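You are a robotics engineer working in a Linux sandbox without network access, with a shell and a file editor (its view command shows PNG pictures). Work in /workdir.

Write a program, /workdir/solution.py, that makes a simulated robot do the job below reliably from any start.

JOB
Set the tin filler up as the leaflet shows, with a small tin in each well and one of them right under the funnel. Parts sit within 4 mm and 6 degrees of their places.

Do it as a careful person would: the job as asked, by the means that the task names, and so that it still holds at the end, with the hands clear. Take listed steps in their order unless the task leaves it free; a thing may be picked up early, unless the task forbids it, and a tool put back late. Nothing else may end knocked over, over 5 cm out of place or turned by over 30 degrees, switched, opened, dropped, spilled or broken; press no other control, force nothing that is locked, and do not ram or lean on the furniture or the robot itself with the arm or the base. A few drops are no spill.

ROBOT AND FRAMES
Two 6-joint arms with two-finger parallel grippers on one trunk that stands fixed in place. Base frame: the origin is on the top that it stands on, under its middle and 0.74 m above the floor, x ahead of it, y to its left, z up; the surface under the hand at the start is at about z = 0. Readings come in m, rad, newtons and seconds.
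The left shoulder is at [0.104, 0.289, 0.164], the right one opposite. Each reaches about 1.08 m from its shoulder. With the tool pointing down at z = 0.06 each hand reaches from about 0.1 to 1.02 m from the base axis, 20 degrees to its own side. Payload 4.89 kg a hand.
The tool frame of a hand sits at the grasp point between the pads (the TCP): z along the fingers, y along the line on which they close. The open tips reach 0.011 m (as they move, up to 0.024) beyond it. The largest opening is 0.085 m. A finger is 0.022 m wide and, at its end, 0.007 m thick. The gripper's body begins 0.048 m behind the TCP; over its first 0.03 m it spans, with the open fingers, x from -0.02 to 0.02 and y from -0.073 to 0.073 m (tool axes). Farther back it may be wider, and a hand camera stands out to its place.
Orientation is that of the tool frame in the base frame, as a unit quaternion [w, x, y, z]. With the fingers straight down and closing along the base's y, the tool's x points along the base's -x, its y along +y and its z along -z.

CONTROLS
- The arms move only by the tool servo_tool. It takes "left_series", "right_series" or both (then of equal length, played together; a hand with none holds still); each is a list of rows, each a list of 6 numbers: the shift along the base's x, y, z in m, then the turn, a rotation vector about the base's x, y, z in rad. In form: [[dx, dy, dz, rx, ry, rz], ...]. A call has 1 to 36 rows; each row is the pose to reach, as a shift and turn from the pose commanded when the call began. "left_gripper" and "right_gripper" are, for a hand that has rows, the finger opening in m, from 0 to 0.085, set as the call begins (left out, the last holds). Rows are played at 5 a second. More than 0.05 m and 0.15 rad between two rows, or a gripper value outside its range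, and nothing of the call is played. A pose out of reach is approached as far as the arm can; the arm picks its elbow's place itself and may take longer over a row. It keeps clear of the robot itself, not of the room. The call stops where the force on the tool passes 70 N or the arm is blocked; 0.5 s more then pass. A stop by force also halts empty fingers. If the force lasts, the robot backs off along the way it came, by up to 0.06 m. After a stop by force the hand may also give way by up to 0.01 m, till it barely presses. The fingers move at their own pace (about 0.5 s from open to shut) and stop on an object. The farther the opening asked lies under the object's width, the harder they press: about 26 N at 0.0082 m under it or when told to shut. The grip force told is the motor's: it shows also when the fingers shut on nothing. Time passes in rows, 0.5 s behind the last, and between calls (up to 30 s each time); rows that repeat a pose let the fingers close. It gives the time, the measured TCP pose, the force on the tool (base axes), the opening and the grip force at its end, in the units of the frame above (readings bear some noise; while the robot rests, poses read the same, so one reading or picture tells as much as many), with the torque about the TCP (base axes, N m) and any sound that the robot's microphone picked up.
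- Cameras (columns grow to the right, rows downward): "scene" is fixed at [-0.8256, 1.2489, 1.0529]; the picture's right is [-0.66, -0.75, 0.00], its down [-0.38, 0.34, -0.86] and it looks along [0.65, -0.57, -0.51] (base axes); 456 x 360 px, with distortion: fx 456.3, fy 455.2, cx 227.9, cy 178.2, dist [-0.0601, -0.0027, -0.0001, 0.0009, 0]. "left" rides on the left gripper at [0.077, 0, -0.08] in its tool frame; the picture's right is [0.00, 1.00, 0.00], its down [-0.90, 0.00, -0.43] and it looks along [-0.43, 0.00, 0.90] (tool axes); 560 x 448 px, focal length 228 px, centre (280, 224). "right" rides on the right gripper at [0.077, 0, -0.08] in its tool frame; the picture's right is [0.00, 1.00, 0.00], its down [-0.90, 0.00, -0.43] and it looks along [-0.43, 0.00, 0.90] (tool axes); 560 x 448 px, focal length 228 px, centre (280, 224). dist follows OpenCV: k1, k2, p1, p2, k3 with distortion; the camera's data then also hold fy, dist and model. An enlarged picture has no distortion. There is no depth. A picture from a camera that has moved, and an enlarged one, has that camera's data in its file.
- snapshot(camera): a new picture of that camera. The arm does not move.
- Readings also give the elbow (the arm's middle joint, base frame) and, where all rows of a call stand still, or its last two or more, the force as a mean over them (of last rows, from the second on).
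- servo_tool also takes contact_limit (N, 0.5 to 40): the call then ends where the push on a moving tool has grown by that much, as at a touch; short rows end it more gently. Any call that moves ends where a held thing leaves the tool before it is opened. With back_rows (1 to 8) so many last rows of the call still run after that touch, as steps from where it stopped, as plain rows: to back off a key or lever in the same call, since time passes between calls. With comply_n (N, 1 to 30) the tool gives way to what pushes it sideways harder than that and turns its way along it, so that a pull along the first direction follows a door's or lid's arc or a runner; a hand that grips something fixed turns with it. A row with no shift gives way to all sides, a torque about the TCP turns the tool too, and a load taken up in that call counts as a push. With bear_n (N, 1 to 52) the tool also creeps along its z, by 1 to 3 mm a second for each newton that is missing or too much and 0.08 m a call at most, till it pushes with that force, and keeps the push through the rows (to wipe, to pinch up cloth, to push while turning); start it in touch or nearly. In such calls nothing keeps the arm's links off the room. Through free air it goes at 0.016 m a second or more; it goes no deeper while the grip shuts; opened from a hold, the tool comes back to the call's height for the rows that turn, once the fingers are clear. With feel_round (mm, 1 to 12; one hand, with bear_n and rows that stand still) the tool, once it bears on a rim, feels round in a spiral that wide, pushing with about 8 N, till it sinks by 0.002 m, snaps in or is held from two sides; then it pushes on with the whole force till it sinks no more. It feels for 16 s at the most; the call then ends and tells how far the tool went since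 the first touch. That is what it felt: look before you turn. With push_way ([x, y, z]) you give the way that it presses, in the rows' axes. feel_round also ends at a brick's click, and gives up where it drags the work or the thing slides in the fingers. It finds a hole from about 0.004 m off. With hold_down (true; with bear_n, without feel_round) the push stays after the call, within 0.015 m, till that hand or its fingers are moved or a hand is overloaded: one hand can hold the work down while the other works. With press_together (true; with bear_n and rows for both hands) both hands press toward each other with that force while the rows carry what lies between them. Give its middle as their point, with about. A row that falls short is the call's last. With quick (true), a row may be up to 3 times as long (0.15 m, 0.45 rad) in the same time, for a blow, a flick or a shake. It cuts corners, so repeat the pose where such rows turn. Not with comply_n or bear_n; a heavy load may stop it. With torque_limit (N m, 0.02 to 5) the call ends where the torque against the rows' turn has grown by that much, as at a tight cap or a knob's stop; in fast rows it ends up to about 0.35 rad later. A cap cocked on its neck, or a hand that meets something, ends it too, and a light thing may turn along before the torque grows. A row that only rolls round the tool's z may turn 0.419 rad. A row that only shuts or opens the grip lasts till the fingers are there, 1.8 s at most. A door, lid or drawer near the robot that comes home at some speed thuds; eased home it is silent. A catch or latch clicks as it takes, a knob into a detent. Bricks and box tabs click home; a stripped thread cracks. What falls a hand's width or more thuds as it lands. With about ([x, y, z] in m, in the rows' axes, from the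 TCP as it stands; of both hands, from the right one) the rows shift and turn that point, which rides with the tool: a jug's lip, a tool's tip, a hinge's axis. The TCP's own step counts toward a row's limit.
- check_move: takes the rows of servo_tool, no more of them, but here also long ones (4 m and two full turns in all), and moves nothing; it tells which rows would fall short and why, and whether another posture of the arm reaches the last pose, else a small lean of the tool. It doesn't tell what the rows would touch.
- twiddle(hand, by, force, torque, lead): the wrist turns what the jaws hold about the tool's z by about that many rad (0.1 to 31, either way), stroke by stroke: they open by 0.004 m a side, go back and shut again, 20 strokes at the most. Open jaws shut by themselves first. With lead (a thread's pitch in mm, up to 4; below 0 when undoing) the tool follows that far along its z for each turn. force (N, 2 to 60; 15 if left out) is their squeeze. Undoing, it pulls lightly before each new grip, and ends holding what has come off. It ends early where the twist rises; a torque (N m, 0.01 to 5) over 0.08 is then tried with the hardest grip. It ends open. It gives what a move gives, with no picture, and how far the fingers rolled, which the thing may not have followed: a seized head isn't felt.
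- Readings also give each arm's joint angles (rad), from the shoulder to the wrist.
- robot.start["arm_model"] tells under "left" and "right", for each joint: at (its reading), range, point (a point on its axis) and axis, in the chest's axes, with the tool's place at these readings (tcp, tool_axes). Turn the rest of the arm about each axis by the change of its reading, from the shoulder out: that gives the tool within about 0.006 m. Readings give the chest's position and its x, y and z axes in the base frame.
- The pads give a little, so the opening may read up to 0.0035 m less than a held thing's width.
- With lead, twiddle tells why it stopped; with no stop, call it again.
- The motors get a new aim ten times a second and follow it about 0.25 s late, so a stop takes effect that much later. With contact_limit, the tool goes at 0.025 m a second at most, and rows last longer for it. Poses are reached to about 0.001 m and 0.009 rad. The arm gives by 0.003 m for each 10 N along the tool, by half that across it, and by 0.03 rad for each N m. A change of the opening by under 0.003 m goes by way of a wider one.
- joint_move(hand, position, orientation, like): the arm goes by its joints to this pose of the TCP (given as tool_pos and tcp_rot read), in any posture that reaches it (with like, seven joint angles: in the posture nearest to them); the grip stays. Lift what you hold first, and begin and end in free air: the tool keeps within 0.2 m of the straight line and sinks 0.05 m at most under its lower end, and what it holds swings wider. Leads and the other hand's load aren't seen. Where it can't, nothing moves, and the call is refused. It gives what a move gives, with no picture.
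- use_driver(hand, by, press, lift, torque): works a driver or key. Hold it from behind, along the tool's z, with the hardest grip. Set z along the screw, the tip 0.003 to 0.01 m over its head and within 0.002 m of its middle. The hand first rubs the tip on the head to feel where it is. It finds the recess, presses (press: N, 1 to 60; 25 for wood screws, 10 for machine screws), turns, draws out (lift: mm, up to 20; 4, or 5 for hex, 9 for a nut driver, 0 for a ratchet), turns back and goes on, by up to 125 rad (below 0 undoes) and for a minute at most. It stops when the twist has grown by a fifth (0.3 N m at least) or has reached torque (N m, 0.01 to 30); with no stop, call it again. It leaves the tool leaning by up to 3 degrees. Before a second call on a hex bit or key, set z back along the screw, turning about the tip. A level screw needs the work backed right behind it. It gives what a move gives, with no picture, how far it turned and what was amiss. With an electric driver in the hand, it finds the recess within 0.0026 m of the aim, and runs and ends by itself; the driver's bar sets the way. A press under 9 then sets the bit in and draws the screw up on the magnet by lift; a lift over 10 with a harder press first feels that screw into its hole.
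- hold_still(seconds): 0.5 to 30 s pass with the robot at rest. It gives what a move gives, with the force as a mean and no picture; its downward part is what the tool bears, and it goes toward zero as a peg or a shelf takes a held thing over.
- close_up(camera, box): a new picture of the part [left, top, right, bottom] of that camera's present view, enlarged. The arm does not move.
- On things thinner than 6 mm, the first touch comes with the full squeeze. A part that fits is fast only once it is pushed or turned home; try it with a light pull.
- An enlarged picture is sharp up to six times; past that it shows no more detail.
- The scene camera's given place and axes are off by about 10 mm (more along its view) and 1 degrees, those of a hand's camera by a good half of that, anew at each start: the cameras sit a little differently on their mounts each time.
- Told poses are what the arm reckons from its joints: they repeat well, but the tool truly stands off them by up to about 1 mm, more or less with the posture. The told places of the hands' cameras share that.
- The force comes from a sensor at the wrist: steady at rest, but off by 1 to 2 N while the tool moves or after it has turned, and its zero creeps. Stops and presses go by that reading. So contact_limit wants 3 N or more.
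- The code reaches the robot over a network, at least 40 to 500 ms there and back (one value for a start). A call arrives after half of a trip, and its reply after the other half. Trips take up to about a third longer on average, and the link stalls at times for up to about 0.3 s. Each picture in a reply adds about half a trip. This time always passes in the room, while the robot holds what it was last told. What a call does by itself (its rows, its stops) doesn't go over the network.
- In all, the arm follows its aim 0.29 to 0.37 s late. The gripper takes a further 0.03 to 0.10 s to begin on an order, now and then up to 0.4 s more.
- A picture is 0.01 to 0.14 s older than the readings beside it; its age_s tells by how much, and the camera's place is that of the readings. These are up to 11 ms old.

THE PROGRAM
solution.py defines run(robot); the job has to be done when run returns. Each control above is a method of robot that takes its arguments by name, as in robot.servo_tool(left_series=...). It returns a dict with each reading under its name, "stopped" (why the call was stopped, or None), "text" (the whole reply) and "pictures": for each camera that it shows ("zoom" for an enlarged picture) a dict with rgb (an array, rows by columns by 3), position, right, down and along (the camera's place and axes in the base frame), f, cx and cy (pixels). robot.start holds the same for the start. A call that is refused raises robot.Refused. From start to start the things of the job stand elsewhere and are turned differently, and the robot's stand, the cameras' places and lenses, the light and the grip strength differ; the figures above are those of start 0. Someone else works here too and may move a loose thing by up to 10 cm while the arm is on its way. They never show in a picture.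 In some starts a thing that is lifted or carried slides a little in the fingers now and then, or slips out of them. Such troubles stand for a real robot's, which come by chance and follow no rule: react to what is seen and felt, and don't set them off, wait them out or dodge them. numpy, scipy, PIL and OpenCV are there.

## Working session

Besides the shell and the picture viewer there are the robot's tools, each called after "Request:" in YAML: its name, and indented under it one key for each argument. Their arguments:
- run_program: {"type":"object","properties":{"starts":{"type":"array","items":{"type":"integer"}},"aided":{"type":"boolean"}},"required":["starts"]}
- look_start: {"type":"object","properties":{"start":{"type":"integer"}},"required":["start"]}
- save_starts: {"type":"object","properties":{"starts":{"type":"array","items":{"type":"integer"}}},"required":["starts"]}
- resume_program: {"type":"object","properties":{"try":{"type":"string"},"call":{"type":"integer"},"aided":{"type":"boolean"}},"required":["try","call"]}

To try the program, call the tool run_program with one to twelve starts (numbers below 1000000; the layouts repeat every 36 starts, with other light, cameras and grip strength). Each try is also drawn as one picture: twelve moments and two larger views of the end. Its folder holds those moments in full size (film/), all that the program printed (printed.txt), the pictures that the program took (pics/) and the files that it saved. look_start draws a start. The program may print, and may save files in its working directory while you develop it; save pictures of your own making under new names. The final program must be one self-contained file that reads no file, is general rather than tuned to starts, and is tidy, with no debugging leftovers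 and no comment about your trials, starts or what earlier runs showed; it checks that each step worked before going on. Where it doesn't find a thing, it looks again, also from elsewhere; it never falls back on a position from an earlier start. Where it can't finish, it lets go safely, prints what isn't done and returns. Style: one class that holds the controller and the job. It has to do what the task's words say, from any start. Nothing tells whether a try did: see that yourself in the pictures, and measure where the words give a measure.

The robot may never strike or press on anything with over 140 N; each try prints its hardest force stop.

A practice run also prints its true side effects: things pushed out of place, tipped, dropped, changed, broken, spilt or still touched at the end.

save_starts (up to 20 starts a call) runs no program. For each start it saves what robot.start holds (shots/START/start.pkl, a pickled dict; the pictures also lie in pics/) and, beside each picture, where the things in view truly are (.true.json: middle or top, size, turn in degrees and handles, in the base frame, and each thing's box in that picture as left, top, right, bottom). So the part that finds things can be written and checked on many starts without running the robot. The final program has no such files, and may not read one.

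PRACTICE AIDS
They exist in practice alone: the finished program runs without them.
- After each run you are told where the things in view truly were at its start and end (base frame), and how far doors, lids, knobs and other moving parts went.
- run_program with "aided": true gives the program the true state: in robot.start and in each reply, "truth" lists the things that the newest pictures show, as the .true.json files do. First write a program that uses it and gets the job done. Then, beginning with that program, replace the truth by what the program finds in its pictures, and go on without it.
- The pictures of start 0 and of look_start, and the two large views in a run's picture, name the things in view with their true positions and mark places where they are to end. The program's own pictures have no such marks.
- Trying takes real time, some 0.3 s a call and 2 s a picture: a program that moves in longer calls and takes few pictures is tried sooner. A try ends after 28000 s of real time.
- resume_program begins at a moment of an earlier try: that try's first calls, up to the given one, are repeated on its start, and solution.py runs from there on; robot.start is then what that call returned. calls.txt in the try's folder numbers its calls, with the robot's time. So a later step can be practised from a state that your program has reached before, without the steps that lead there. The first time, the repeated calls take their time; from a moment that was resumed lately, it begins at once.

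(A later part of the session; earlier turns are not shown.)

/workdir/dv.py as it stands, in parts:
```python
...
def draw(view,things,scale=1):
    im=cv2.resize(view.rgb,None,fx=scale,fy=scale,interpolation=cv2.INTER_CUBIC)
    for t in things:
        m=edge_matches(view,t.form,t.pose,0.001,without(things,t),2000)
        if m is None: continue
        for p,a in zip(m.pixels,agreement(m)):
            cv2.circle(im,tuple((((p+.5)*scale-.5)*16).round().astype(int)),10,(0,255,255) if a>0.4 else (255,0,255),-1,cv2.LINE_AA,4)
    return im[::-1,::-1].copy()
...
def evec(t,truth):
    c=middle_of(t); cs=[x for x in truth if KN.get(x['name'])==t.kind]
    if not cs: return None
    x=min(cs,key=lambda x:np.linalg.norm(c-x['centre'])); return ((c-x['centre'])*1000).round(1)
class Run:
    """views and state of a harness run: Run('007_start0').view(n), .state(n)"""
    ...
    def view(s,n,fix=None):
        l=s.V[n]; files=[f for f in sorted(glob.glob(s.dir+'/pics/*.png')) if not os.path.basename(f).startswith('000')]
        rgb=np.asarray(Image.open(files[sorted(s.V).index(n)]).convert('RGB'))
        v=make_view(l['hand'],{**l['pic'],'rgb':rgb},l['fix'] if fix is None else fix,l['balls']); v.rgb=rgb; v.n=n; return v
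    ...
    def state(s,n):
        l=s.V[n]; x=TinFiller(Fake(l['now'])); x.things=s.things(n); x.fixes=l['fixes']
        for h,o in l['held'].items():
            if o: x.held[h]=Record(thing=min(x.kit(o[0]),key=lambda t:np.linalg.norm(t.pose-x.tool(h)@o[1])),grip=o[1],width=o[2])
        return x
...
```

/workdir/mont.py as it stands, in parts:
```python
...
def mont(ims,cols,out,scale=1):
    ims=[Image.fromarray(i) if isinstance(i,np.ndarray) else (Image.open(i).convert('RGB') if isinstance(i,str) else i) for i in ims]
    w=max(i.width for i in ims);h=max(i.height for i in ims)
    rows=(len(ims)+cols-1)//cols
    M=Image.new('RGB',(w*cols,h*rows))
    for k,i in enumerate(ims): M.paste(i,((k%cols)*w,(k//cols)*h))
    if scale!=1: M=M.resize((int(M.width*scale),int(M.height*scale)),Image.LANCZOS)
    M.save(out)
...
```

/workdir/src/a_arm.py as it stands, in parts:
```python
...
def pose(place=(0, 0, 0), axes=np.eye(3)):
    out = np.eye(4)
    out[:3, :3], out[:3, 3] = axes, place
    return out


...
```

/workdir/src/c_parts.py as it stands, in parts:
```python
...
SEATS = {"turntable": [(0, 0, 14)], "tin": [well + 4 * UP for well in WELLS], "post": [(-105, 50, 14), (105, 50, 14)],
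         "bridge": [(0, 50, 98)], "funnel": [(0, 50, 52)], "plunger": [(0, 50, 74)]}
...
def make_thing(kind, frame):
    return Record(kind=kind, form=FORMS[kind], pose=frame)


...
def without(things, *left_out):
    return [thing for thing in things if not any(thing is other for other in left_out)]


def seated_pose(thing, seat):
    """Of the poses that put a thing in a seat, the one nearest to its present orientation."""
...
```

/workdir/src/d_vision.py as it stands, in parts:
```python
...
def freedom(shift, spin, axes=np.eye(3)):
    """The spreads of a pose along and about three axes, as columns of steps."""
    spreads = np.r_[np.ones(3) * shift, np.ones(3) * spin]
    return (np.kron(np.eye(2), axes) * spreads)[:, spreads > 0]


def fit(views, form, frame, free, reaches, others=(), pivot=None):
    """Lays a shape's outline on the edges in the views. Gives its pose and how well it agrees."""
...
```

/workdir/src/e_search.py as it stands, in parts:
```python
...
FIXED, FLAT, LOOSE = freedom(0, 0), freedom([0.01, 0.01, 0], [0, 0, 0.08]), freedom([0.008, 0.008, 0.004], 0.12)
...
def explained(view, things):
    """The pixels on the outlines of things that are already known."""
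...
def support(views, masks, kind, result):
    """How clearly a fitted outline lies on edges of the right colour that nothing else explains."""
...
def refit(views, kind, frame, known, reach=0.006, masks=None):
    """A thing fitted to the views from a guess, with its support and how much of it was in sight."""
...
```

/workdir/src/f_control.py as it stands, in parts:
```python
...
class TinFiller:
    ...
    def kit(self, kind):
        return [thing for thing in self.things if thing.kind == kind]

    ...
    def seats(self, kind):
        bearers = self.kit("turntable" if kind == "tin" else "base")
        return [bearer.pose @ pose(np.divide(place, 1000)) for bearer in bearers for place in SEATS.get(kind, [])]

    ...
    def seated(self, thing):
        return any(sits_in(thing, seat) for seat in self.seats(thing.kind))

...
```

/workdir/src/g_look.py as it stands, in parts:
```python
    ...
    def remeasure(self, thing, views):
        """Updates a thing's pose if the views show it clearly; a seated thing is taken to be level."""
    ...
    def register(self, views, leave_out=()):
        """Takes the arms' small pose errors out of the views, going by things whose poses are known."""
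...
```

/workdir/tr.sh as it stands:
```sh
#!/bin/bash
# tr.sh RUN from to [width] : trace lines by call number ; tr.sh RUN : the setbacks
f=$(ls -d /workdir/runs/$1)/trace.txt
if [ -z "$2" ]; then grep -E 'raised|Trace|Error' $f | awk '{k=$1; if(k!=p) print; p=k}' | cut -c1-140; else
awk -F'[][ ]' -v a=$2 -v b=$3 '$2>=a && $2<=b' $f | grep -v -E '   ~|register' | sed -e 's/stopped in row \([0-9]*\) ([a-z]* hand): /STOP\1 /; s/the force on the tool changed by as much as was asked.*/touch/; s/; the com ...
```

```bash
cd /workdir && ./tr.sh 010_start4; ./tr.sh 010_start4 285 420 170
```

```text
[285 555s c142] travel raised Setback('the right arm finds no clear way')
[368 696s c172] carry raised Setback('a plunger does not go into its place')
[370 702s c175] travel raised Setback('the left arm fell short: None')
[447 889s c225] lose raised Setback('a plunger is not where it was')
[465 946s c256] grasp raised Setback('the fingers met something beside a post')
[552 1134s c387] find raised Setback('a plunger was not found')
[566 1210s c397] travel raised Setback("a pose is out of the left arm's reach")
[597 1254s c454] find raised Setback('a plunger was not found')
[649 1371s c541] find raised Setback('a plunger was not found')
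[699 1486s c630] find raised Setback('a plunger was not found')
[285 555s] . l 3 [0.1 -0.1 -0.1] {G0.085} lag [0.1 -0.1 -0.1 -0. 0.7 1.1] F [0.1 0.3 0. ] w85.1 g0.1 
[285 555s] travel raised Setback('the right arm finds no clear way')
[285 555s] carry raised Setback('the right arm finds no clear way')
[285 555s] do_step raised Setback('the right arm finds no clear way')
[285 555s] put_back right
[286 561s] . r 17 [0.1 -0.1 -81.9] {L4} lag [-0.3 -0.5 -1.8 -0. 0. -0. ] F [-0.3 0.1 1.4] w24.1 g23.4 STOP17 touch
[286 561s] let_go right
[287 562s] . r 3 [0. 0. 0.] {G0.0346} lag [-0.1 0. 0. 0. 0. 0. ] F [0. 0.2 0.5] w34.3 g0.0 
[288 565s] . r 8 [-11. 16.9 34.5] {L10} lag [0.3 0.5 0.1 0. 0. 0. ] F [0.5 0.4 -0.5] w34.3 g0.0 
[289 568s] . r 14 [-0.2 -0.4 69.9] {L18} lag [0.2 -0.1 -0.5 0. 0. 0. ] F [0.2 0.2 -0.4] w34.3 g0.0 
[289 568s] review
[290 575s] . r 26 [232.8 -182.6 23.8] {G0.085} lag [-0.1 0.4 0.4 -1.3 3.3 -1.8] F [1.8 -0.7 3.3] w85.1 g0.0 
[292 579s] . r 15 [46.2 172.2 0. ] {G0.085} lag [0.4 -0.3 0.4 -4.2 -1.3 -1.7] F [0.3 -1.8 4.4] w85.1 g0.0 
[294 586s] . r 25 [114. -128.6 38.9] {G0.085} lag [-0.6 -0.2 -0.2 -0.6 1.5 6.8] F [-0.3 -1.6 0.9] w85.1 g0.0 
[295 590s] . r 14 [58.2 -43.4 -38.7] {G0.085} lag [0.7 0.1 -0.2 -0.6 1.9 -7. ] F [2.1 -0.7 1.8] w85.1 g0.0 
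[296 590s] refit base [291, 293, 296] sup 0.44 share 1.88 moved [0.1 -0.3 0. ] err[-0.1 -0.3 1.1] T0.0/0 Y-94.3/-94.0
[296 590s] refit turntable [291, 293, 296] sup 0.38 share 2.04 moved [0.3 0. 0. ] err[0.2 -0.4 0. ] T0.0/0 Y-94.4/146.0
[296 590s] refit tin [291, 293, 296] sup 0.35 share 2.50 moved [0. 0.1 0. ] err[0.1 -0.1 -0. ] T0.0/0
[296 590s] refit tin [291, 293, 296] sup 0.37 share 2.04 moved [0. -0.3 0. ] err[-0.3 -0.1 -0. ] T0.0/0
[296 590s] refit tin [291, 293, 296] sup 0.36 share 2.36 moved [-0.1 0. 0. ] err[-0.4 -0.1 -0. ] T0.0/0
[296 590s] refit post [291, 293, 296] sup 0.41 share 1.27 moved [0.5 0.3 -2.5] err[0.6 0.1 -2.5] T0.9/0
[296 590s] refit post [291, 293, 296] sup 0.31 share 1.34 moved [0.1 0.3 -0.4] err[-0.1 0.9 -0.4] T0.1/0
[296 590s] refit bridge [291, 293, 296] sup 0.27 share 1.31 moved [0.6 0.6 0.3] err[0.3 0.6 0.3] T0.2/0 Y-94.2/-94.0
[296 590s] refit funnel [291, 293, 296] sup 0.30 share 1.65 moved [0.2 0.1 -0.4] err[-0.3 0.4 -0.4] T0.2/0
[296 590s] do_step plunger
[296 590s] confirm plunger
[297 598s] . r 14 [-342.4 159.1 -25. ] {G0.085} lag [-0.6 -0.4 -0.1 -4.4 -2. 7.4] F [0.6 -0.9 1.1] w85.1 g0.0 
[299 602s] . l 13 [32. -76.3 -412.9] {G0.085} lag [-0.1 0.2 -0.2 1.1 -4.9 2.6] F [-0.3 -2.2 -1.2] w85.1 g0.0 
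[300 602s] refit plunger [298, 300] sup 0.45 share 1.85 moved [-3.9 -3.2 -0. ] err[0.5 -0.3 -0.4] T90.4/90
[300 602s] plan plunger 1 0.0 [] right 2.79 0.024 take [2. 179.8 40.7] [2.8 -4.2 -8.6] put [350.6 71.9 187.2] [7.8 3.8 -5. ]
[300 602s] grasp
[301 606s] . l 13 [-31.8 76.3 412.9] {G0.085} lag [-0.5 -0.5 0.2 7.6 4.1 -0.3] F [0. 0.9 -1.7] w85.1 g0.0 
[302 610s] . r 17 [-112.6 21. 0.7] {G0.085} lag [0.4 -0.1 0.3 6.3 -5.3 -0.6] F [0.2 -0.4 0.5] w85.1 g0.0 
[303 610s] fit plunger [303] sup 0.29 share 0.85 moved [-0.2 -0.4 0. ] err[0.3 -0.7 -0.4] T90.4/90
[304 614s] . r 14 [-0.2 -0.5 -70. ] {L7, G0.0356} lag [0.2 0.5 -0.2 0.9 -0.3 0.3] F [-0.4 0.4 0.2] w36.0 g0.0 
[305 614s] fit plunger [305] sup 0.31 share 0.85 moved [0.4 -0.3 0. ] err[0.6 -1. -0.4] T90.4/90
[306 617s] . r 9 [11.6 -17. -34.5] {L7, G0.0356} lag [-1. -0.4 0.3 0.9 -0.3 0.3] F [-0.5 -0.1 0.5] w36.0 g0.0 
[307 617s] fit plunger [307] sup 0.28 share 0.85 moved [-0.1 -0.1 0. ] err[0.5 -1. -0.4] T90.4/90
[308 618s] . r 1 [-0.3 -0.1 0. ] {L7, G0.0356} lag [0.8 0.4 -0.2 -1.7 -1.1 0.1] F [0.2 0.5 -0.5] w36.0 g0.1 
[309 620s] . r 3 [0. 0. 0.] {G0.0146} lag [-0.1 0. -0.1 2.6 0.8 0.2] F [0.4 0.5 -0.2] w23.4 g19.7 
[309 620s] carry
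[310 624s] . r 17 [-0.1 -0.1 80.1] {L18} lag [0.4 -0.5 0.2 -3.4 -1.1 -0.4] F [0.1 0.1 -0.3] w23.4 g20.8 
[311 631s] . r 31 [352. -102.4 155.8] {} lag [-0.3 0.6 0.1 2.5 2.4 1.5] F [2.7 -0.2 3.7] w23.4 g20.5 
[312 632s] . r 3 [-3. -4.6 -19.4] {} lag [-0.5 -0.5 -0.4 0.4 0.9 0.2] F [2.5 0.3 3.3] w23.4 g20.3 
[313 638s] . l 22 [333.5 -280.8 -80.9] {G0.085} lag [0.1 0.5 -0.2 1. 4.2 -5.8] F [-1.1 -8.8 -4.4] w85.1 g0.1 
[314 641s] . l 11 [153.7 -2.9 -217.1] {G0.085} lag [0.3 -0.4 0.6 0.1 -4.9 4.7] F [-0.7 -11.5 -4.7] w85.1 g0.1 
[316 641s] fit plunger [315, 316] sup 0.11 share 1.50 moved [5.5 4.4 -1.3] err[-13.9 -6.2 -2.1] T6.2/18
[316 641s] fit plunger [315, 316] sup 0.12 share 1.51 moved [7.9 5.6 7.1] err[-11.6 -5. -1.6] T7.6/18
[316 641s] fit plunger [315, 316] sup 0.30 share 1.60 moved [11.4 7.3 1. ] err[-0.8 0.2 0.3] T17.2/18
[317 644s] . r 7 [-3.4 -3. -32.5] {L10} lag [0.9 0.3 -1.2 4.2 7.4 2.2] F [0.6 0.3 2.6] w23.4 g20.5 
[319 644s] fit plunger [318, 319] sup 0.32 share 1.56 moved [13.7 5.9 2.3] err[0.2 0.9 -0.3] T17.7/18
[320 648s] . r 7 [3.9 2.5 4.2] {L10} lag [-0.3 -0. 0.9 -0.8 -1.1 -1.6] F [-0.2 -0.4 0.9] w23.4 g20.2 
[322 648s] fit plunger [321, 322] sup 0.30 share 1.50 moved [13.6 6.2 2.9] err[-0.6 0.3 0. ] T18.5/19
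[323 652s] . r 7 [5.8 3. 2.4] {L10} lag [-0.2 -0.3 -0.6 -7.7 17.4 2.9] F [-0.4 -1.1 2.8] w23.4 g19.8 
[325 652s] fit plunger [324, 325] sup 0.18 share 1.44 moved [10.9 4.9 0.9] err[-1.9 -0.1 -1.3] T13.0/18
[325 652s] fit plunger [324, 325] sup 0.16 share 1.47 moved [10.6 4.7 5.9] err[-2.2 -0.3 -4.3] T10.5/18
[325 652s] fit plunger [324, 325] sup 0.19 share 1.45 moved [7.1 3.1 6.6] err[-1.2 0.2 -1.8] T13.9/18
[325 652s] fit plunger [324, 325] sup 0.06 share 1.57 moved [8.5 4.3 4.3] err[-4.3 -0.7 -13.9] T4.5/18
[325 652s] fit plunger [324, 325] sup 0.13 share 1.56 moved [-1.8 -0.9 6.5] err[-5.6 -1.7 -8.2] T2.4/18
[325 652s] fit plunger [324, 325] sup 0.03 share 1.67 moved [-3.2 -1.7 2.5] err[-16.1 -6.7 -23.7] T0.5/18
[325 652s] fit plunger [324, 325] sup 0.06 share 1.63 moved [1.7 0.2 -1.5] err[2.5 1.5 -22.5] T3.6/18
[325 652s] fit plunger [324, 325] sup 0.05 share 1.60 moved [-12.2 -2.8 -3. ] err[-25. -7.8 -37.2] T5.1/18
[325 652s] fit plunger [324, 325] sup 0.06 share 1.63 moved [-2.8 -1.8 4.6] err[2.5 1.5 -22.6] T3.6/18
[325 652s] fit plunger [324, 325] sup 0.05 share 1.50 moved [-13.9 -4.4 -2.8] err[-26.7 -9.4 -45. ] T6.3/18
[325 652s] fit plunger [324, 325] sup 0.06 share 1.61 moved [-5.3 -3.3 -3.8] err[4.5 2.1 -37.3] T5.1/18
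[325 652s] fit plunger [324, 325] sup 0.08 share 1.53 moved [4.1 2.6 -1. ] err[-16.4 -6.1 -3.3] T4.6/18
[325 652s] fit plunger [324, 325] sup 0.06 share 1.45 moved [-2.8 -1.3 7.8] err[-24.4 -10.4 -2.4] T7.3/18
[325 652s] fit plunger [324, 325] sup 0.13 share 1.56 moved [11.4 5.2 1.2] err[-5.5 -1.8 -8.1] T2.4/18
[325 652s] fit plunger [324, 325] sup 0.03 share 1.68 moved [-4.7 -2.9 -2.2] err[-27.4 -12.5 -20.4] T9.4/18
[325 652s] fit plunger [324, 325] sup 0.11 share 1.59 moved [4.4 1.7 5.3] err[-8.9 -3.6 -11. ] T5.9/18
[325 652s] fit plunger [324, 325] sup 0.04 share 1.65 moved [-6. -1.7 -2.5] err[-29.8 -11.8 -28.6] T13.9/18
[325 652s] fit plunger [324, 325] sup 0.05 share 1.65 moved [0.8 -0.1 -0.4] err[-8.8 -3.7 -23.6] T8.3/18
[325 652s] fit plunger [324, 325] sup 0.07 share 1.62 moved [-2.4 0.6 -4.3] err[-27.3 -10. -38.3] T4.7/18
[325 652s] fit plunger [324, 325] sup 0.05 share 1.63 moved [9.5 3.8 2.5] err[3.5 1.8 -27.5] T0.9/18
[325 652s] fit plunger [324, 325] sup 0.07 share 1.62 moved [-1.4 1.1 3.6] err[-27.4 -10. -38.4] T5.0/18
[325 652s] fit plunger [324, 325] sup 0.06 share 1.61 moved [6.8 2.4 -0.3] err[4.5 2.1 -37.3] T5.3/18
[325 652s] fit plunger [324, 325] sup 0.35 share 1.48 moved [5.8 2.4 0.8] err[0.6 1. 0.1] T18.2/18
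[326 660s] . r 7 [5. 2.4 -2.6] {L10} lag [5. 2.5 -2. -132.8 288.1 -2. ] F [0.8 -0.1 2.8] w23.4 g20.4 
[327 661s] . r 7 [5. 2.5 -32. ] {L5} lag [5. 2.5 -32. -132.8 288.1 -2. ] F [0.5 -0.1 2.3] w23.4 g20.6 
[328 662s] . r 7 [5. 2.5 -32. ] {L14} lag [4.9 2.5 -32. -132.8 288.1 -2. ] F [0.6 0.4 2.2] w23.4 g20.8 
[329 663s] . r 1 [0. 0. 1.] {L25} lag [0. 0. 1.1 0. 0. 0. ] F [0.5 0.3 2. ] w23.4 g20.4 
[330 664s] . r 7 [4.9 2.5 0.3] {L10} lag [4.9 2.5 0.3 -133. 288. -0. ] F [0.4 0.4 1.9] w23.4 g20.4 
[332 664s] fit plunger [331, 332] sup 0.34 share 1.49 moved [0.4 0.3 0.2] err[0. 0.2 -0.5] T19.0/19
[333 666s] . r 7 [5.4 2.6 1.1] {L10} lag [5.4 2.6 1.2 -138.9 300.5 0. ] F [0.5 0.2 1.6] w23.4 g20.2 
[335 666s] fit plunger [334, 335] sup 0.34 share 1.49 moved [0.1 -0. 0.1] err[0.1 0.2 -0.5] T19.0/19
[336 669s] . r 7 [5.4 2.6 1.1] {L10} lag [5.4 2.6 1.1 -139.2 301.1 0. ] F [0.4 -0.1 1.5] w23.4 g20.4 
[338 669s] fit plunger [337, 338] sup 0.33 share 1.49 moved [0.1 0.1 -0. ] err[0.1 0.2 -0.5] T19.1/19
[339 672s] . r 7 [5.4 2.6 -1.8] {L10} lag [5.4 2.6 -1.7 -139.8 302.4 -0. ] F [0.3 -0.1 1.4] w23.4 g20.4 
[340 672s] . r 7 [5.4 2.6 -31.7] {L5} lag [5.4 2.6 -31.7 -139.8 302.4 -0. ] F [0.2 0.2 1.4] w23.4 g20.6 
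[341 673s] . r 7 [5.4 2.6 -31.7] {L14} lag [5.4 2.6 -31.7 -139.8 302.4 -0. ] F [0.4 0.1 1.2] w23.4 g20.3 
[342 674s] . r 1 [0. 0. 1.3] {L25} lag [0. 0. 1.3 0. 0. 0. ] F [0.4 0.2 1.2] w23.4 g20.0 
[343 675s] . r 7 [5.4 2.6 0.3] {L10} lag [5.4 2.6 0.3 -139.8 302.4 -0. ] F [0.2 0.3 1.1] w23.4 g20.0 
[345 675s] fit plunger [344, 345] sup 0.33 share 1.49 moved [0.1 0. 0.1] err[0.2 0.2 0.4] T19.2/19
[346 678s] . r 7 [5.5 2.6 1.3] {L10} lag [5.5 2.6 1.3 -140. 301.9 0. ] F [0.2 0.1 1.2] w23.4 g19.6 
[348 678s] fit plunger [347, 348] sup 0.34 share 1.49 moved [0.2 0.1 0. ] err[0.2 0.3 0.4] T19.2/19
[349 680s] . r 7 [5.5 2.6 1.3] {L10} lag [5.5 2.6 1.4 -141.4 304.8 -0. ] F [0.5 0.2 0.9] w23.4 g20.4 
[351 680s] fit plunger [350, 351] sup 0.34 share 1.48 moved [0. -0. 0.1] err[0.3 0.3 0.4] T19.3/19
[352 682s] . r 7 [4.2 1.8 -1.7] {L10} lag [4.2 1.8 -1.7 -141.6 305.2 0. ] F [0.5 0.1 1.1] w23.4 g20.4 
[353 683s] . r 7 [4.2 1.8 -31.7] {L5} lag [4.2 1.8 -31.7 -141.6 305.2 0. ] F [0.5 0.1 0.8] w23.4 g21.0 
[354 684s] . r 7 [4.2 1.8 -31.7] {L14} lag [4.2 1.8 -31.7 -143.5 304.8 0.2] F [0.2 0.1 1.1] w23.4 g20.4 
[355 685s] . r 1 [0. 0. 1.3] {L25} lag [0. 0. 1.3 1.9 0.4 0.1] F [0.4 0.2 0.9] w23.4 g20.0 
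[356 686s] . r 7 [5.5 2.7 0.3] {L10} lag [5.5 2.7 0.3 -145. 304.5 0.3] F [0.5 0.2 0.7] w23.4 g20.0 
[358 686s] fit plunger [357, 358] sup 0.33 share 1.49 moved [0.1 -0.1 -0. ] err[0.3 0.4 0.4] T19.4/19
[359 689s] . r 7 [5.5 2.8 1.3] {L10} lag [5.5 2.8 1.3 -144.1 305.9 0. ] F [0.5 0.3 0.9] w23.4 g19.6 
[361 689s] fit plunger [360, 361] sup 0.33 share 1.49 moved [0. 0. 0.] err[0.3 0.4 0.4] T19.4/19
[362 691s] . r 7 [5.5 2.8 1.3] {L10} lag [5.5 2.8 1.3 -144.1 306.1 -0. ] F [0.4 0.2 0.9] w23.4 g20.3 
[364 691s] fit plunger [363, 364] sup 0.34 share 1.49 moved [0. 0. -0.1] err[0.4 0.4 0.4] T19.4/19
[365 694s] . r 7 [6.6 1.7 -1.6] {L10} lag [6.6 1.7 -1.5 -144.4 306.6 -0. ] F [0.4 -0.1 0.8] w23.4 g20.5 
[366 694s] . r 7 [6.6 1.7 -31.5] {L5} lag [6.6 1.7 -31.5 -144.4 306.6 -0. ] F [0.4 0.2 0.7] w23.4 g20.5 
[367 695s] . r 7 [6.6 1.7 -31.5] {L14} lag [6.6 1.7 -31.5 -144.4 306.6 -0. ] F [0.3 0.1 0.8] w23.4 g20.3 
[368 696s] . r 1 [0. 0. 1.5] {L25} lag [0. 0. 1.5 0. 0. 0. ] F [-0.1 0.1 0.8] w23.4 g20.4 
[368 696s] carry raised Setback('a plunger does not go into its place')
[368 696s] do_step raised Setback('a plunger does not go into its place')
[368 696s] put_back right
[369 697s] . r 20 [0. 0. 98.9] {L18} lag [0. 0. 98.9 0. 0. 0. ] F [0.6 0. 0.7] w23.4 g19.9 
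[370 702s] . l 26 [-342.5 216.6 324.1] {G0.085} lag [-356.8 196.8 258.9 -546.6 579.1 -2462.6] F [-0.7 -10.8 -4.8] w85.1 g0.0 
[370 702s] ! SHORT [0.7, 0.56, 0.0, 0.88, 0.86, 1.76, 2.71] t: 701.5 | left_tool_pos: [0.4392, -0.0119, 0.3245] | left_tcp_rot: [-0.129, 0.792, -0.533, -0.267] | left_wri
[370 702s] travel raised Setback('the left arm fell short: None')
[371 702s] . r 23 [0. -0.1 -112.6] {L4} lag [0. -0.3 -112.6 2.2 0.5 -3.8] F [0.4 0.1 0.7] w23.4 g20.5 
[371 702s] let_go right
[372 704s] . r 3 [0. 0. 0.] {G0.0346} lag [0. 0. 0. 0. 0. 0.] F [-0.1 0.1 -0.3] w34.7 g0.1 
[372 704s] review
[373 706s] . r 5 [-87.1 -34.1 -42.4] {G0.085} lag [0.3 0.6 -0.4 4.5 -4.2 -0.1] F [0.5 0.8 0.3] w85.1 g0.1 
[375 712s] . l 21 [-303.6 238.1 233. ] {G0.085} lag [0.5 -0.4 -0.1 1.2 2. 0.9] F [0.6 -3.1 -1.8] w85.1 g0.1 
[376 716s] . r 15 [4. 147.9 -19.4] {G0.085} lag [-0.1 -0.2 0.7 -1.4 8.4 0.3] F [-0.1 -1. 2. ] w85.1 g0.0 
[378 720s] . r 15 [-46.1 -172. 0.1] {G0.085} lag [0.4 -0.4 -0.5 3.6 2.4 -2.1] F [0.7 0.9 -0.2] w85.1 g0.0 
[379 720s] refit base [374, 377, 379] sup 0.45 share 1.95 moved [0.2 -0.2 0. ] err[0.1 -0.5 1.1] T0.0/0 Y-94.2/-94.0
[379 720s] refit turntable [374, 377, 379] sup 0.34 share 2.11 moved [-0.2 0.2 0. ] err[0.2 -0.4 0. ] T0.0/0 Y-94.3/146.0
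[379 720s] refit tin [374, 377, 379] sup 0.39 share 2.72 moved [-0.1 -0. 0. ] err[-0.1 -0.1 -0. ] T0.0/0
[379 720s] refit tin [374, 377, 379] sup 0.34 share 2.71 moved [-0.2 0.1 0. ] err[-0.5 -0. -0. ] T0.0/0
[379 720s] refit tin [374, 377, 379] sup 0.31 share 2.28 moved [-0.1 0.2 0. ] err[-0.5 0.2 -0. ] T0.0/0
[379 720s] refit post [374, 377, 379] sup 0.39 share 1.52 moved [1.3 -0.3 -0.2] err[0.1 -0.3 -0.2] T1.2/2
[379 720s] refit post [374, 377, 379] sup 0.32 share 1.47 moved [1.5 -0.1 -2.6] err[0.4 0.7 -2.6] T2.0/2
[379 720s] confirm post
[380 726s] . r 7 [66.4 166.5 8.7] {G0.085} lag [-0.2 0.7 0.2 -1.6 -0.2 2.6] F [-0.4 0. -0.2] w85.1 g0.0 
[382 731s] . r 14 [77.4 77.4 0. ] {G0.085} lag [-0.6 -0.3 0.1 -0.8 -3.2 -0.9] F [-0.6 -1.6 1.6] w85.1 g0.1 
[383 731s] refit post [381, 383] sup 0.37 share 1.08 moved [-0.3 -0.4 2.2] err[0.1 0.4 -0.4] T2.2/2
[383 731s] refit bridge [374, 377, 379] sup 0.33 share 1.79 moved [3.2 0.1 0.4] err[-0.2 0.5 0.4] T4.6/5 Y-94.3/-94.0
[383 731s] confirm bridge
[384 735s] . r 10 [-72.7 -143.8 42.1] {G0.085} lag [0.7 0.3 -0. -0.6 -1.9 0.6] F [0. 0.2 1.2] w85.1 g0.1 
[386 741s] . l 23 [297.5 -109.9 -337.3] {G0.085} lag [-0.6 0.1 0.7 -2.6 1.3 -3.5] F [0. 2.6 -0.3] w85.1 g0.2 
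[387 741s] refit bridge [385, 387] sup 0.31 share 1.31 moved [-0.1 0. 0. ] err[-0.3 0.5 0.4] T5.1/5 Y-94.3/-94.0
[387 741s] refit funnel [374, 377, 379] sup 0.30 share 2.33 moved [3. 0.7 -0.2] err[-0.3 0. -0.2] T4.6/5
[387 741s] confirm funnel
[389 746s] . r 14 [28.3 -105. 0.4] {G0.085} lag [-0.1 -0.2 -0.1 -5.4 0.1 1. ] F [1. 0.8 -0.5] w85.1 g0.1 
[390 746s] refit funnel [388, 390] sup 0.31 share 1.51 moved [-0.1 -0.1 -0.3] err[-0.4 -0. -0.5] T4.3/5
[390 746s] do_step bridge
[390 746s] confirm bridge
[392 752s] . r 14 [-28.3 105. -0.4] {G0.085} lag [-0.3 0.1 0.3 -0.2 -1. -1.8] F [0.5 -0.4 0.7] w85.1 g0.1 
[393 752s] refit bridge [391, 393] sup 0.35 share 1.22 moved [-0.1 -0.1 -0. ] err[-0.4 0.4 0.4] T4.8/5 Y-94.3/-94.0
[393 752s] plan bridge 1 0.0 [] none
[393 752s] plan bridge 1 0.0 ['funnel'] none
[393 752s] plan bridge 1 0.0 ['plunger'] none
[393 752s] plan bridge 1 0.0 ['funnel', 'plunger'] left 0.55 0.078 take [366.2 77.5 112.3] [-0.8 0. -10. ] put [362. 77.1 111.9] [0. 0. -10.]
[393 752s] plan funnel 1 0.0 [] none
[393 752s] plan funnel 15 0.0 [] none
[393 752s] plan plunger 1 0.0 [] none
[393 752s] plan plunger 15 0.0 [] none
[393 752s] plan bridge 36 0.0 [] none
[393 752s] plan bridge 36 0.0 ['funnel'] none
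[393 752s] plan bridge 36 0.0 ['plunger'] none
[393 752s] plan bridge 36 0.0 ['funnel', 'plunger'] left 1.73 0.022 take [371.3 132.3 124.4] [-0.8 0. -10. ] put [459. -129.6 31.3] [0. 0. -10.]
[393 752s] plan funnel 1 0.0 [] none
[393 752s] plan funnel 15 0.0 [] none
[393 752s] plan plunger 1 0.0 [] none
[393 752s] plan plunger 15 0.0 [] none
[393 752s] plan bridge 0 0.0 [] none
[393 752s] plan bridge 0 0.0 ['funnel'] none
[393 752s] plan bridge 0 0.0 ['plunger'] none
[393 752s] plan bridge 0 0.0 ['funnel', 'plunger'] none
[393 752s] plan bridge 1 0.002 [] none
[393 752s] plan bridge 1 0.002 ['funnel'] none
[393 752s] plan bridge 1 0.002 ['plunger'] none
[393 752s] plan bridge 1 0.002 ['funnel', 'plunger'] left 0.47 0.078 take [366.2 77.5 112.3] [-0.8 0. -10. ] put [362. 77.1 111.9] [0. 0. -10.]
[393 752s] plan funnel 1 0.002 [] left 4.69 0.056 take [366.3 72.1 142.5] [2. 6.6 -7.2] put [474. 360. 97.9] [-2.4 6.6 -7.1]
[393 752s] confirm funnel
[395 768s] . r 14 [28.2 -105.2 0.2] {G0.085} lag [0.6 -0.1 -0.1 3.4 -3.5 2. ] F [1. 1.1 -0.3] w85.1 g0.0 
[396 768s] refit funnel [394, 396] sup 0.31 share 1.50 moved [0.3 -0.1 -0.1] err[-0.1 -0.1 -0.6] T4.3/5
[396 768s] plan bridge 1 0.0 [] none
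[396 768s] plan bridge 1 0.0 ['funnel'] none
[396 768s] plan bridge 1 0.0 ['plunger'] none
[396 768s] plan bridge 1 0.0 ['funnel', 'plunger'] left 0.5 0.078 take [366.2 77.5 112.3] [-0.8 0. -10. ] put [362. 77.1 111.9] [0. 0. -10.]
[396 768s] plan funnel 1 0.0 [] none
[396 768s] plan funnel 15 0.0 [] none
[396 768s] plan plunger 1 0.0 [] none
[396 768s] plan plunger 15 0.0 [] none
[396 768s] plan bridge 36 0.0 [] none
[396 768s] plan bridge 36 0.0 ['funnel'] none
[396 768s] plan bridge 36 0.0 ['plunger'] none
[396 768s] plan bridge 36 0.0 ['funnel', 'plunger'] right 1.28 0.078 take [366.4 77.5 114.7] [-0.8 0. -10. ] put [444.7 -182.7 21.4] [0. 0. -10.]
[396 768s] plan funnel 1 0.0 [] none
[396 768s] plan funnel 15 0.0 [] none
[396 768s] plan plunger 1 0.0 [] none
[396 768s] plan plunger 15 0.0 [] none
[396 768s] plan bridge 0 0.0 [] none
[396 768s] plan bridge 0 0.0 ['funnel'] none
[396 768s] plan bridge 0 0.0 ['plunger'] none
[396 768s] plan bridge 0 0.0 ['funnel', 'plunger'] none
[396 768s] plan bridge 1 0.002 [] none
[396 768s] plan bridge 1 0.002 ['funnel'] none
[396 768s] plan bridge 1 0.002 ['plunger'] none
[396 768s] plan bridge 1 0.002 ['funnel', 'plunger'] left 0.97 0.078 take [366.2 77.5 112.3] [-0.8 0. -10. ] put [362. 77.1 111.9] [0. 0. -10.]
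[396 768s] plan funnel 1 0.002 [] left 4.47 0.056 take [366.6 72.1 142.4] [2. 6.6 -7.2] put [474. 360. 97.9] [-2.4 6.6 -7.1]
[396 768s] grasp
[397 780s] . r 13 [-191.5 -237.2 337.1] {G0.085} lag [0.2 0.3 -0.4 -7.3 0.9 -7.8] F [-0.5 0.3 -0.3] w85.1 g0.1 
[398 786s] . l 25 [-59.6 -32.4 63. ] {G0.085} lag [0.6 0.2 -0.3 2.5 -2.7 5.8] F [-0.3 -5.2 -2.6] w85.1 g0.2 
[399 790s] . l 15 [-14.7 -38.2 -102. ] {G0.085} lag [-0.6 -0.3 0.1 -2.4 3. -0.7] F [-2. -8.7 -4. ] w85.1 g0.1 
[400 790s] fit funnel [400] sup 0.19 share 0.77 moved [-0.6 -1.1 0. ] err[-0.7 -1.2 -0.6] T4.3/5
[401 792s] . l 3 [-0.4 -0.2 -10. ] {L7, G0.065} lag [0.2 0.4 0.5 1. -1.4 0.7] F [-0.3 -0.3 0.8] w65.1 g0.0 
[402 792s] fit funnel [402] sup 0.25 share 0.77 moved [-0.1 -0.7 0. ] err[-0.5 -1. -0.6] T4.3/5
[403 794s] . l 8 [8.3 26.5 -28.7] {L7, G0.065} lag [0.2 -0.4 -0.8 -0.1 0.2 0.2] F [0.7 0.2 -0.6] w65.1 g0.1 
[404 794s] fit funnel [404] sup 0.32 share 0.71 moved [-0.2 -0.1 0. ] err[-0.5 -0.6 -0.6] T4.3/5
[405 796s] . l 1 [-0.1 -0. -0.1] {L7, G0.065} lag [0. 0.2 0.8 -0.1 0.2 0.2] F [0.6 0.1 0.2] w65.1 g0.0 
[406 797s] . l 3 [0. 0. 0.] {G0.047} lag [0.1 0.1 -0.2 0. 0. 0. ] F [0.2 0. 1. ] w56.0 g19.5 
[406 797s] carry
[407 806s] . l 36 [-0.2 -0.1 209.9] {L18} lag [-0.5 -0.8 0. 1.8 0.6 0. ] F [0.3 -0.9 -2.5] w56.0 g19.5 
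[408 811s] . l 20 [108. 288.3 -174.2] {} lag [0.6 0.4 0.1 -1.3 1.5 0.3] F [0.5 -2. -2.7] w56.0 g19.0 
[409 811s] fit funnel [409] sup 0.28 share 0.68 moved [-0. 0.7 -0.5] err[-0.3 0.7 -0.5] T0.4/0
[410 815s] . l 11 [0.1 -1.2 -53.7] {L10} lag [-0.4 -0.5 0. 3. 1.8 -0.5] F [-0.7 -0.3 -1.2] w56.0 g19.4 
[411 815s] fit funnel [411] sup 0.29 share 0.44 moved [0. -0.4 -0.1] err[-0.8 0.6 -1.2] T1.1/0
[412 816s] . l 1 [0.1 -0.3 -3. ] {L10} lag [-0.6 0.5 -0.2 2.5 -3.7 -0.4] F [0. 0.3 -1.8] w56.0 g18.8 
[413 818s] . l 6 [-0.2 0. -25. ] {L5} lag [0.4 -0.1 -0.6 2.1 1.3 0.4] F [0.2 0.3 0. ] w56.0 g19.0 
[413 818s] let_go left
[414 819s] . l 3 [0. 0. 0.] {G0.064} lag [-0.1 0. 1.1 -8.1 -5.2 1.6] F [-0.1 -0.4 0.2] w64.4 g0.1 
[415 822s] . l 8 [10.1 -27.2 27.1] {L10} lag [0.5 0.2 -0.4 3.1 3.5 -1.3] F [0.5 0.2 -0.5] w64.4 g0.1 
[416 824s] . l 6 [-0.3 -0.1 30. ] {L18} lag [-0.1 -0. -0.2 1.3 0. -3.2] F [-0.4 -0.2 -0.4] w64.4 g0.1 
[417 824s] confirm funnel
[418 827s] . l 10 [16.4 17.7 30.8] {G0.085} lag [0.1 0. -0.2 -0.9 2.1 2.4] F [2.1 -1.9 -0.9] w85.1 g0.1 
[420 831s] . l 14 [-44.6 -11.9 -0.1] {G0.085} lag [-0.2 0.2 0.6 -1. -0.5 -4.4] F [1.5 1.6 1.2] w85.1 g0.0 
```

```bash
cd /workdir && cat ov.py; ls runs/010_start3/ | grep -E 'o3(66|70|74)'; python3 ov.py 010_start3 370
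```

```text
import sys,glob,numpy as np
from PIL import Image
# ov.py RUN n1 n2 ... -> v/a.png : stack of overlays
d=glob.glob(f'/workdir/runs/{sys.argv[1]}')[0]; tiles=[]
for n in sys.argv[2:]:
    im=np.asarray(Image.open(sorted(glob.glob(f'{d}/o{int(n):03d}_*.jpg'))[0]))
    tiles+=[im[:,i:i+560] for i in range(0,im.shape[1],560)]
c=min(len(tiles),3 if len(tiles)!=4 else 2); tiles+=[tiles[0]*0]*(-len(tiles)%c)
Image.fromarray(np.vstack([np.hstack(tiles[i:i+c]) for i in range(0,len(tiles),c)])).save('/workdir/v/a.png')
o366_refit_base.jpg
o366_refit_post.jpg
o366_refit_tin.jpg
o366_refit_turntable.jpg
o370_refit_bridge.jpg
o370_refit_funnel.jpg
o370_refit_plunger.jpg
o370_refit_post.jpg
o374_refit_plunger.jpg
```

```bash
cd /workdir && sed -n '326,328p;370,372p' runs/010_start4/calls.txt | cut -c1-300; cat > t10.py <<'E'
from dv import *
R=Run('010_start3'); V=[R.view(n) for n in (363,365,366)]; x=R.state(366)
print([v.camera[:3,3] for v in V])
built=[t for k in SEATS for t in x.kit(k) if x.seated(t)]
x.remeasure(x.kit('base')[0],V); x.register(V,built)
for t in built:
    others=without(x.things,t); masks=[explained(v,others) for v in V]
    f=refit(V,t.kind,t.pose,others); seat=min(x.seats(t.kind),key=lambda s:np.linalg.norm(s[:3,3]-t.pose[:3,3]))
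    out=[]
    for fr in (FLAT,freedom([.001,.001,0],[0,0,.03])):
      for st in (seated_pose(f,seat),):
        r=fit(V,t.form,st,fr,(0.002,0.0012),others); out+=[f'{support(V,masks,t.kind,r):.2f}',evec(make_thing(t.kind,r.pose),R.V[366]['truth'])]
    print(t.kind,f'{f.support:.2f}',evec(f,R.V[366]['truth']),*out)
mont([draw(v,x.things) for v in V],'v/a.png',3)
E
cat mont.py; python3 t10.py
```

```text
326 660.2 s servo_tool
327 661.1 s servo_tool
328 662.0 s servo_tool
370 701.5 s servo_tool
371 702.4 s servo_tool
372 703.9 s servo_tool
import sys,pickle,numpy as np
from PIL import Image
def mont(ims,cols,out,scale=1):
    ims=[Image.fromarray(i) if isinstance(i,np.ndarray) else (Image.open(i).convert('RGB') if isinstance(i,str) else i) for i in ims]
    w=max(i.width for i in ims);h=max(i.height for i in ims)
    rows=(len(ims)+cols-1)//cols
    M=Image.new('RGB',(w*cols,h*rows))
    for k,i in enumerate(ims): M.paste(i,((k%cols)*w,(k//cols)*h))
    if scale!=1: M=M.resize((int(M.width*scale),int(M.height*scale)),Image.LANCZOS)
    M.save(out)
if __name__=='__main__':
    mont(sys.argv[4:],int(sys.argv[2]),sys.argv[1],float(sys.argv[3]))
[array([ 0.1135, -0.1418,  0.1742]), array([0.2065, 0.2013, 0.1814]), array([ 0.1135, -0.1417,  0.1743])]
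turntable 0.40 [-0.6  0.4 -0.4] 0.39 [-0.9  0.3 -0. ] 0.39 [-0.9  0.2 -0. ]
tin 0.37 [-0.2  1.4 -0.5] 0.32 [-0.6  1.1 -0. ] 0.32 [-0.6  1.1 -0. ]
tin 0.38 [-0.3  0.2 -0. ] 0.36 [-0.3  0.2 -0. ] 0.36 [-0.3  0.2 -0. ]
tin 0.36 [-1.1  1.2 -0. ] 0.35 [-1.1  1.2 -0. ] 0.35 [-1.1  1.2 -0. ]
post 0.36 [-0.4  0.1 -1.3] 0.34 [-0.4  0.1  0. ] 0.34 [-0.4  0.1  0. ]
post 0.39 [ 1.3  0.8 -5.3] 0.35 [0.  0.7 0. ] 0.35 [-0.   0.6  0. ]
bridge 0.27 [-0.6  0.6 -0.2] 0.27 [-0.9  0.7 -0. ] 0.27 [-0.9  0.7 -0. ]
funnel 0.28 [-0.4  0.3 -0.9] 0.23 [-1.4 -0.2 -0. ] 0.23 [-1.4 -0.1 -0. ]
plunger 0.32 [-0.5 -0.1 -1. ] 0.10 [-13.3  -5.1  -0. ] 0.10 [-1.6  0.  -0. ]Traceback (most recent call last):
  File "/workdir/t10.py", line 14, in <module>
    mont([draw(v,x.things) for v in V],'v/a.png',3)
    ~~~~^^^^^^^^^^^^^^^^^^^^^^^^^^^^^^^^^^^^^^^^^^^
  File "/workdir/mont.py", line 6, in mont
    rows=(len(ims)+cols-1)//cols
          ~~~~~~~~^~~~~
TypeError: unsupported operand type(s) for +: 'int' and 'str'
```

```bash
cd /workdir && cat >> t10.py <<'E'
E
sed -i '$d' t10.py; cat >> t10.py <<'E'
t.pose=seated_pose(f,seat); print(evec(t,R.V[366]['truth']), t.pose, f.pose)
for reaches in ((),(0.002,),(0.002,0.0012)):
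    r=fit(V,t.form,t.pose,FLAT,reaches,others); print(reaches,support(V,masks,t.kind,r),evec(make_thing(t.kind,r.pose),R.V[366]['truth']))
mont([draw(v,x.things,2)[100:700,250:900] for v in V[:2]],2,'v/a.png')
E
python3 t10.py | tail -12
```

```text
funnel 0.28 [-0.4  0.3 -0.9] 0.23 [-1.4 -0.2 -0. ] 0.23 [-1.4 -0.1 -0. ]
plunger 0.32 [-0.5 -0.1 -1. ] 0.10 [-13.3  -5.1  -0. ] 0.10 [-1.6  0.  -0. ]
[-0.6  0.5 -0. ] [[ 0.9165 -0.4    -0.      0.3494]
 [ 0.4     0.9165 -0.     -0.0145]
 [-0.      0.      1.      0.074 ]
 [ 0.      0.      0.      1.    ]] [[ 0.9165 -0.4     0.0054  0.3492]
 [ 0.4     0.9165  0.0023 -0.0152]
 [-0.0059  0.      1.      0.073 ]
 [ 0.      0.      0.      1.    ]]
() 0.11588195256123249 [-0.6  0.5 -0. ]
(0.002,) 0.10580862903328984 [-12.6  -5.2  -0. ]
(0.002, 0.0012) 0.10475997898403781 [-13.3  -5.1  -0. ]
```

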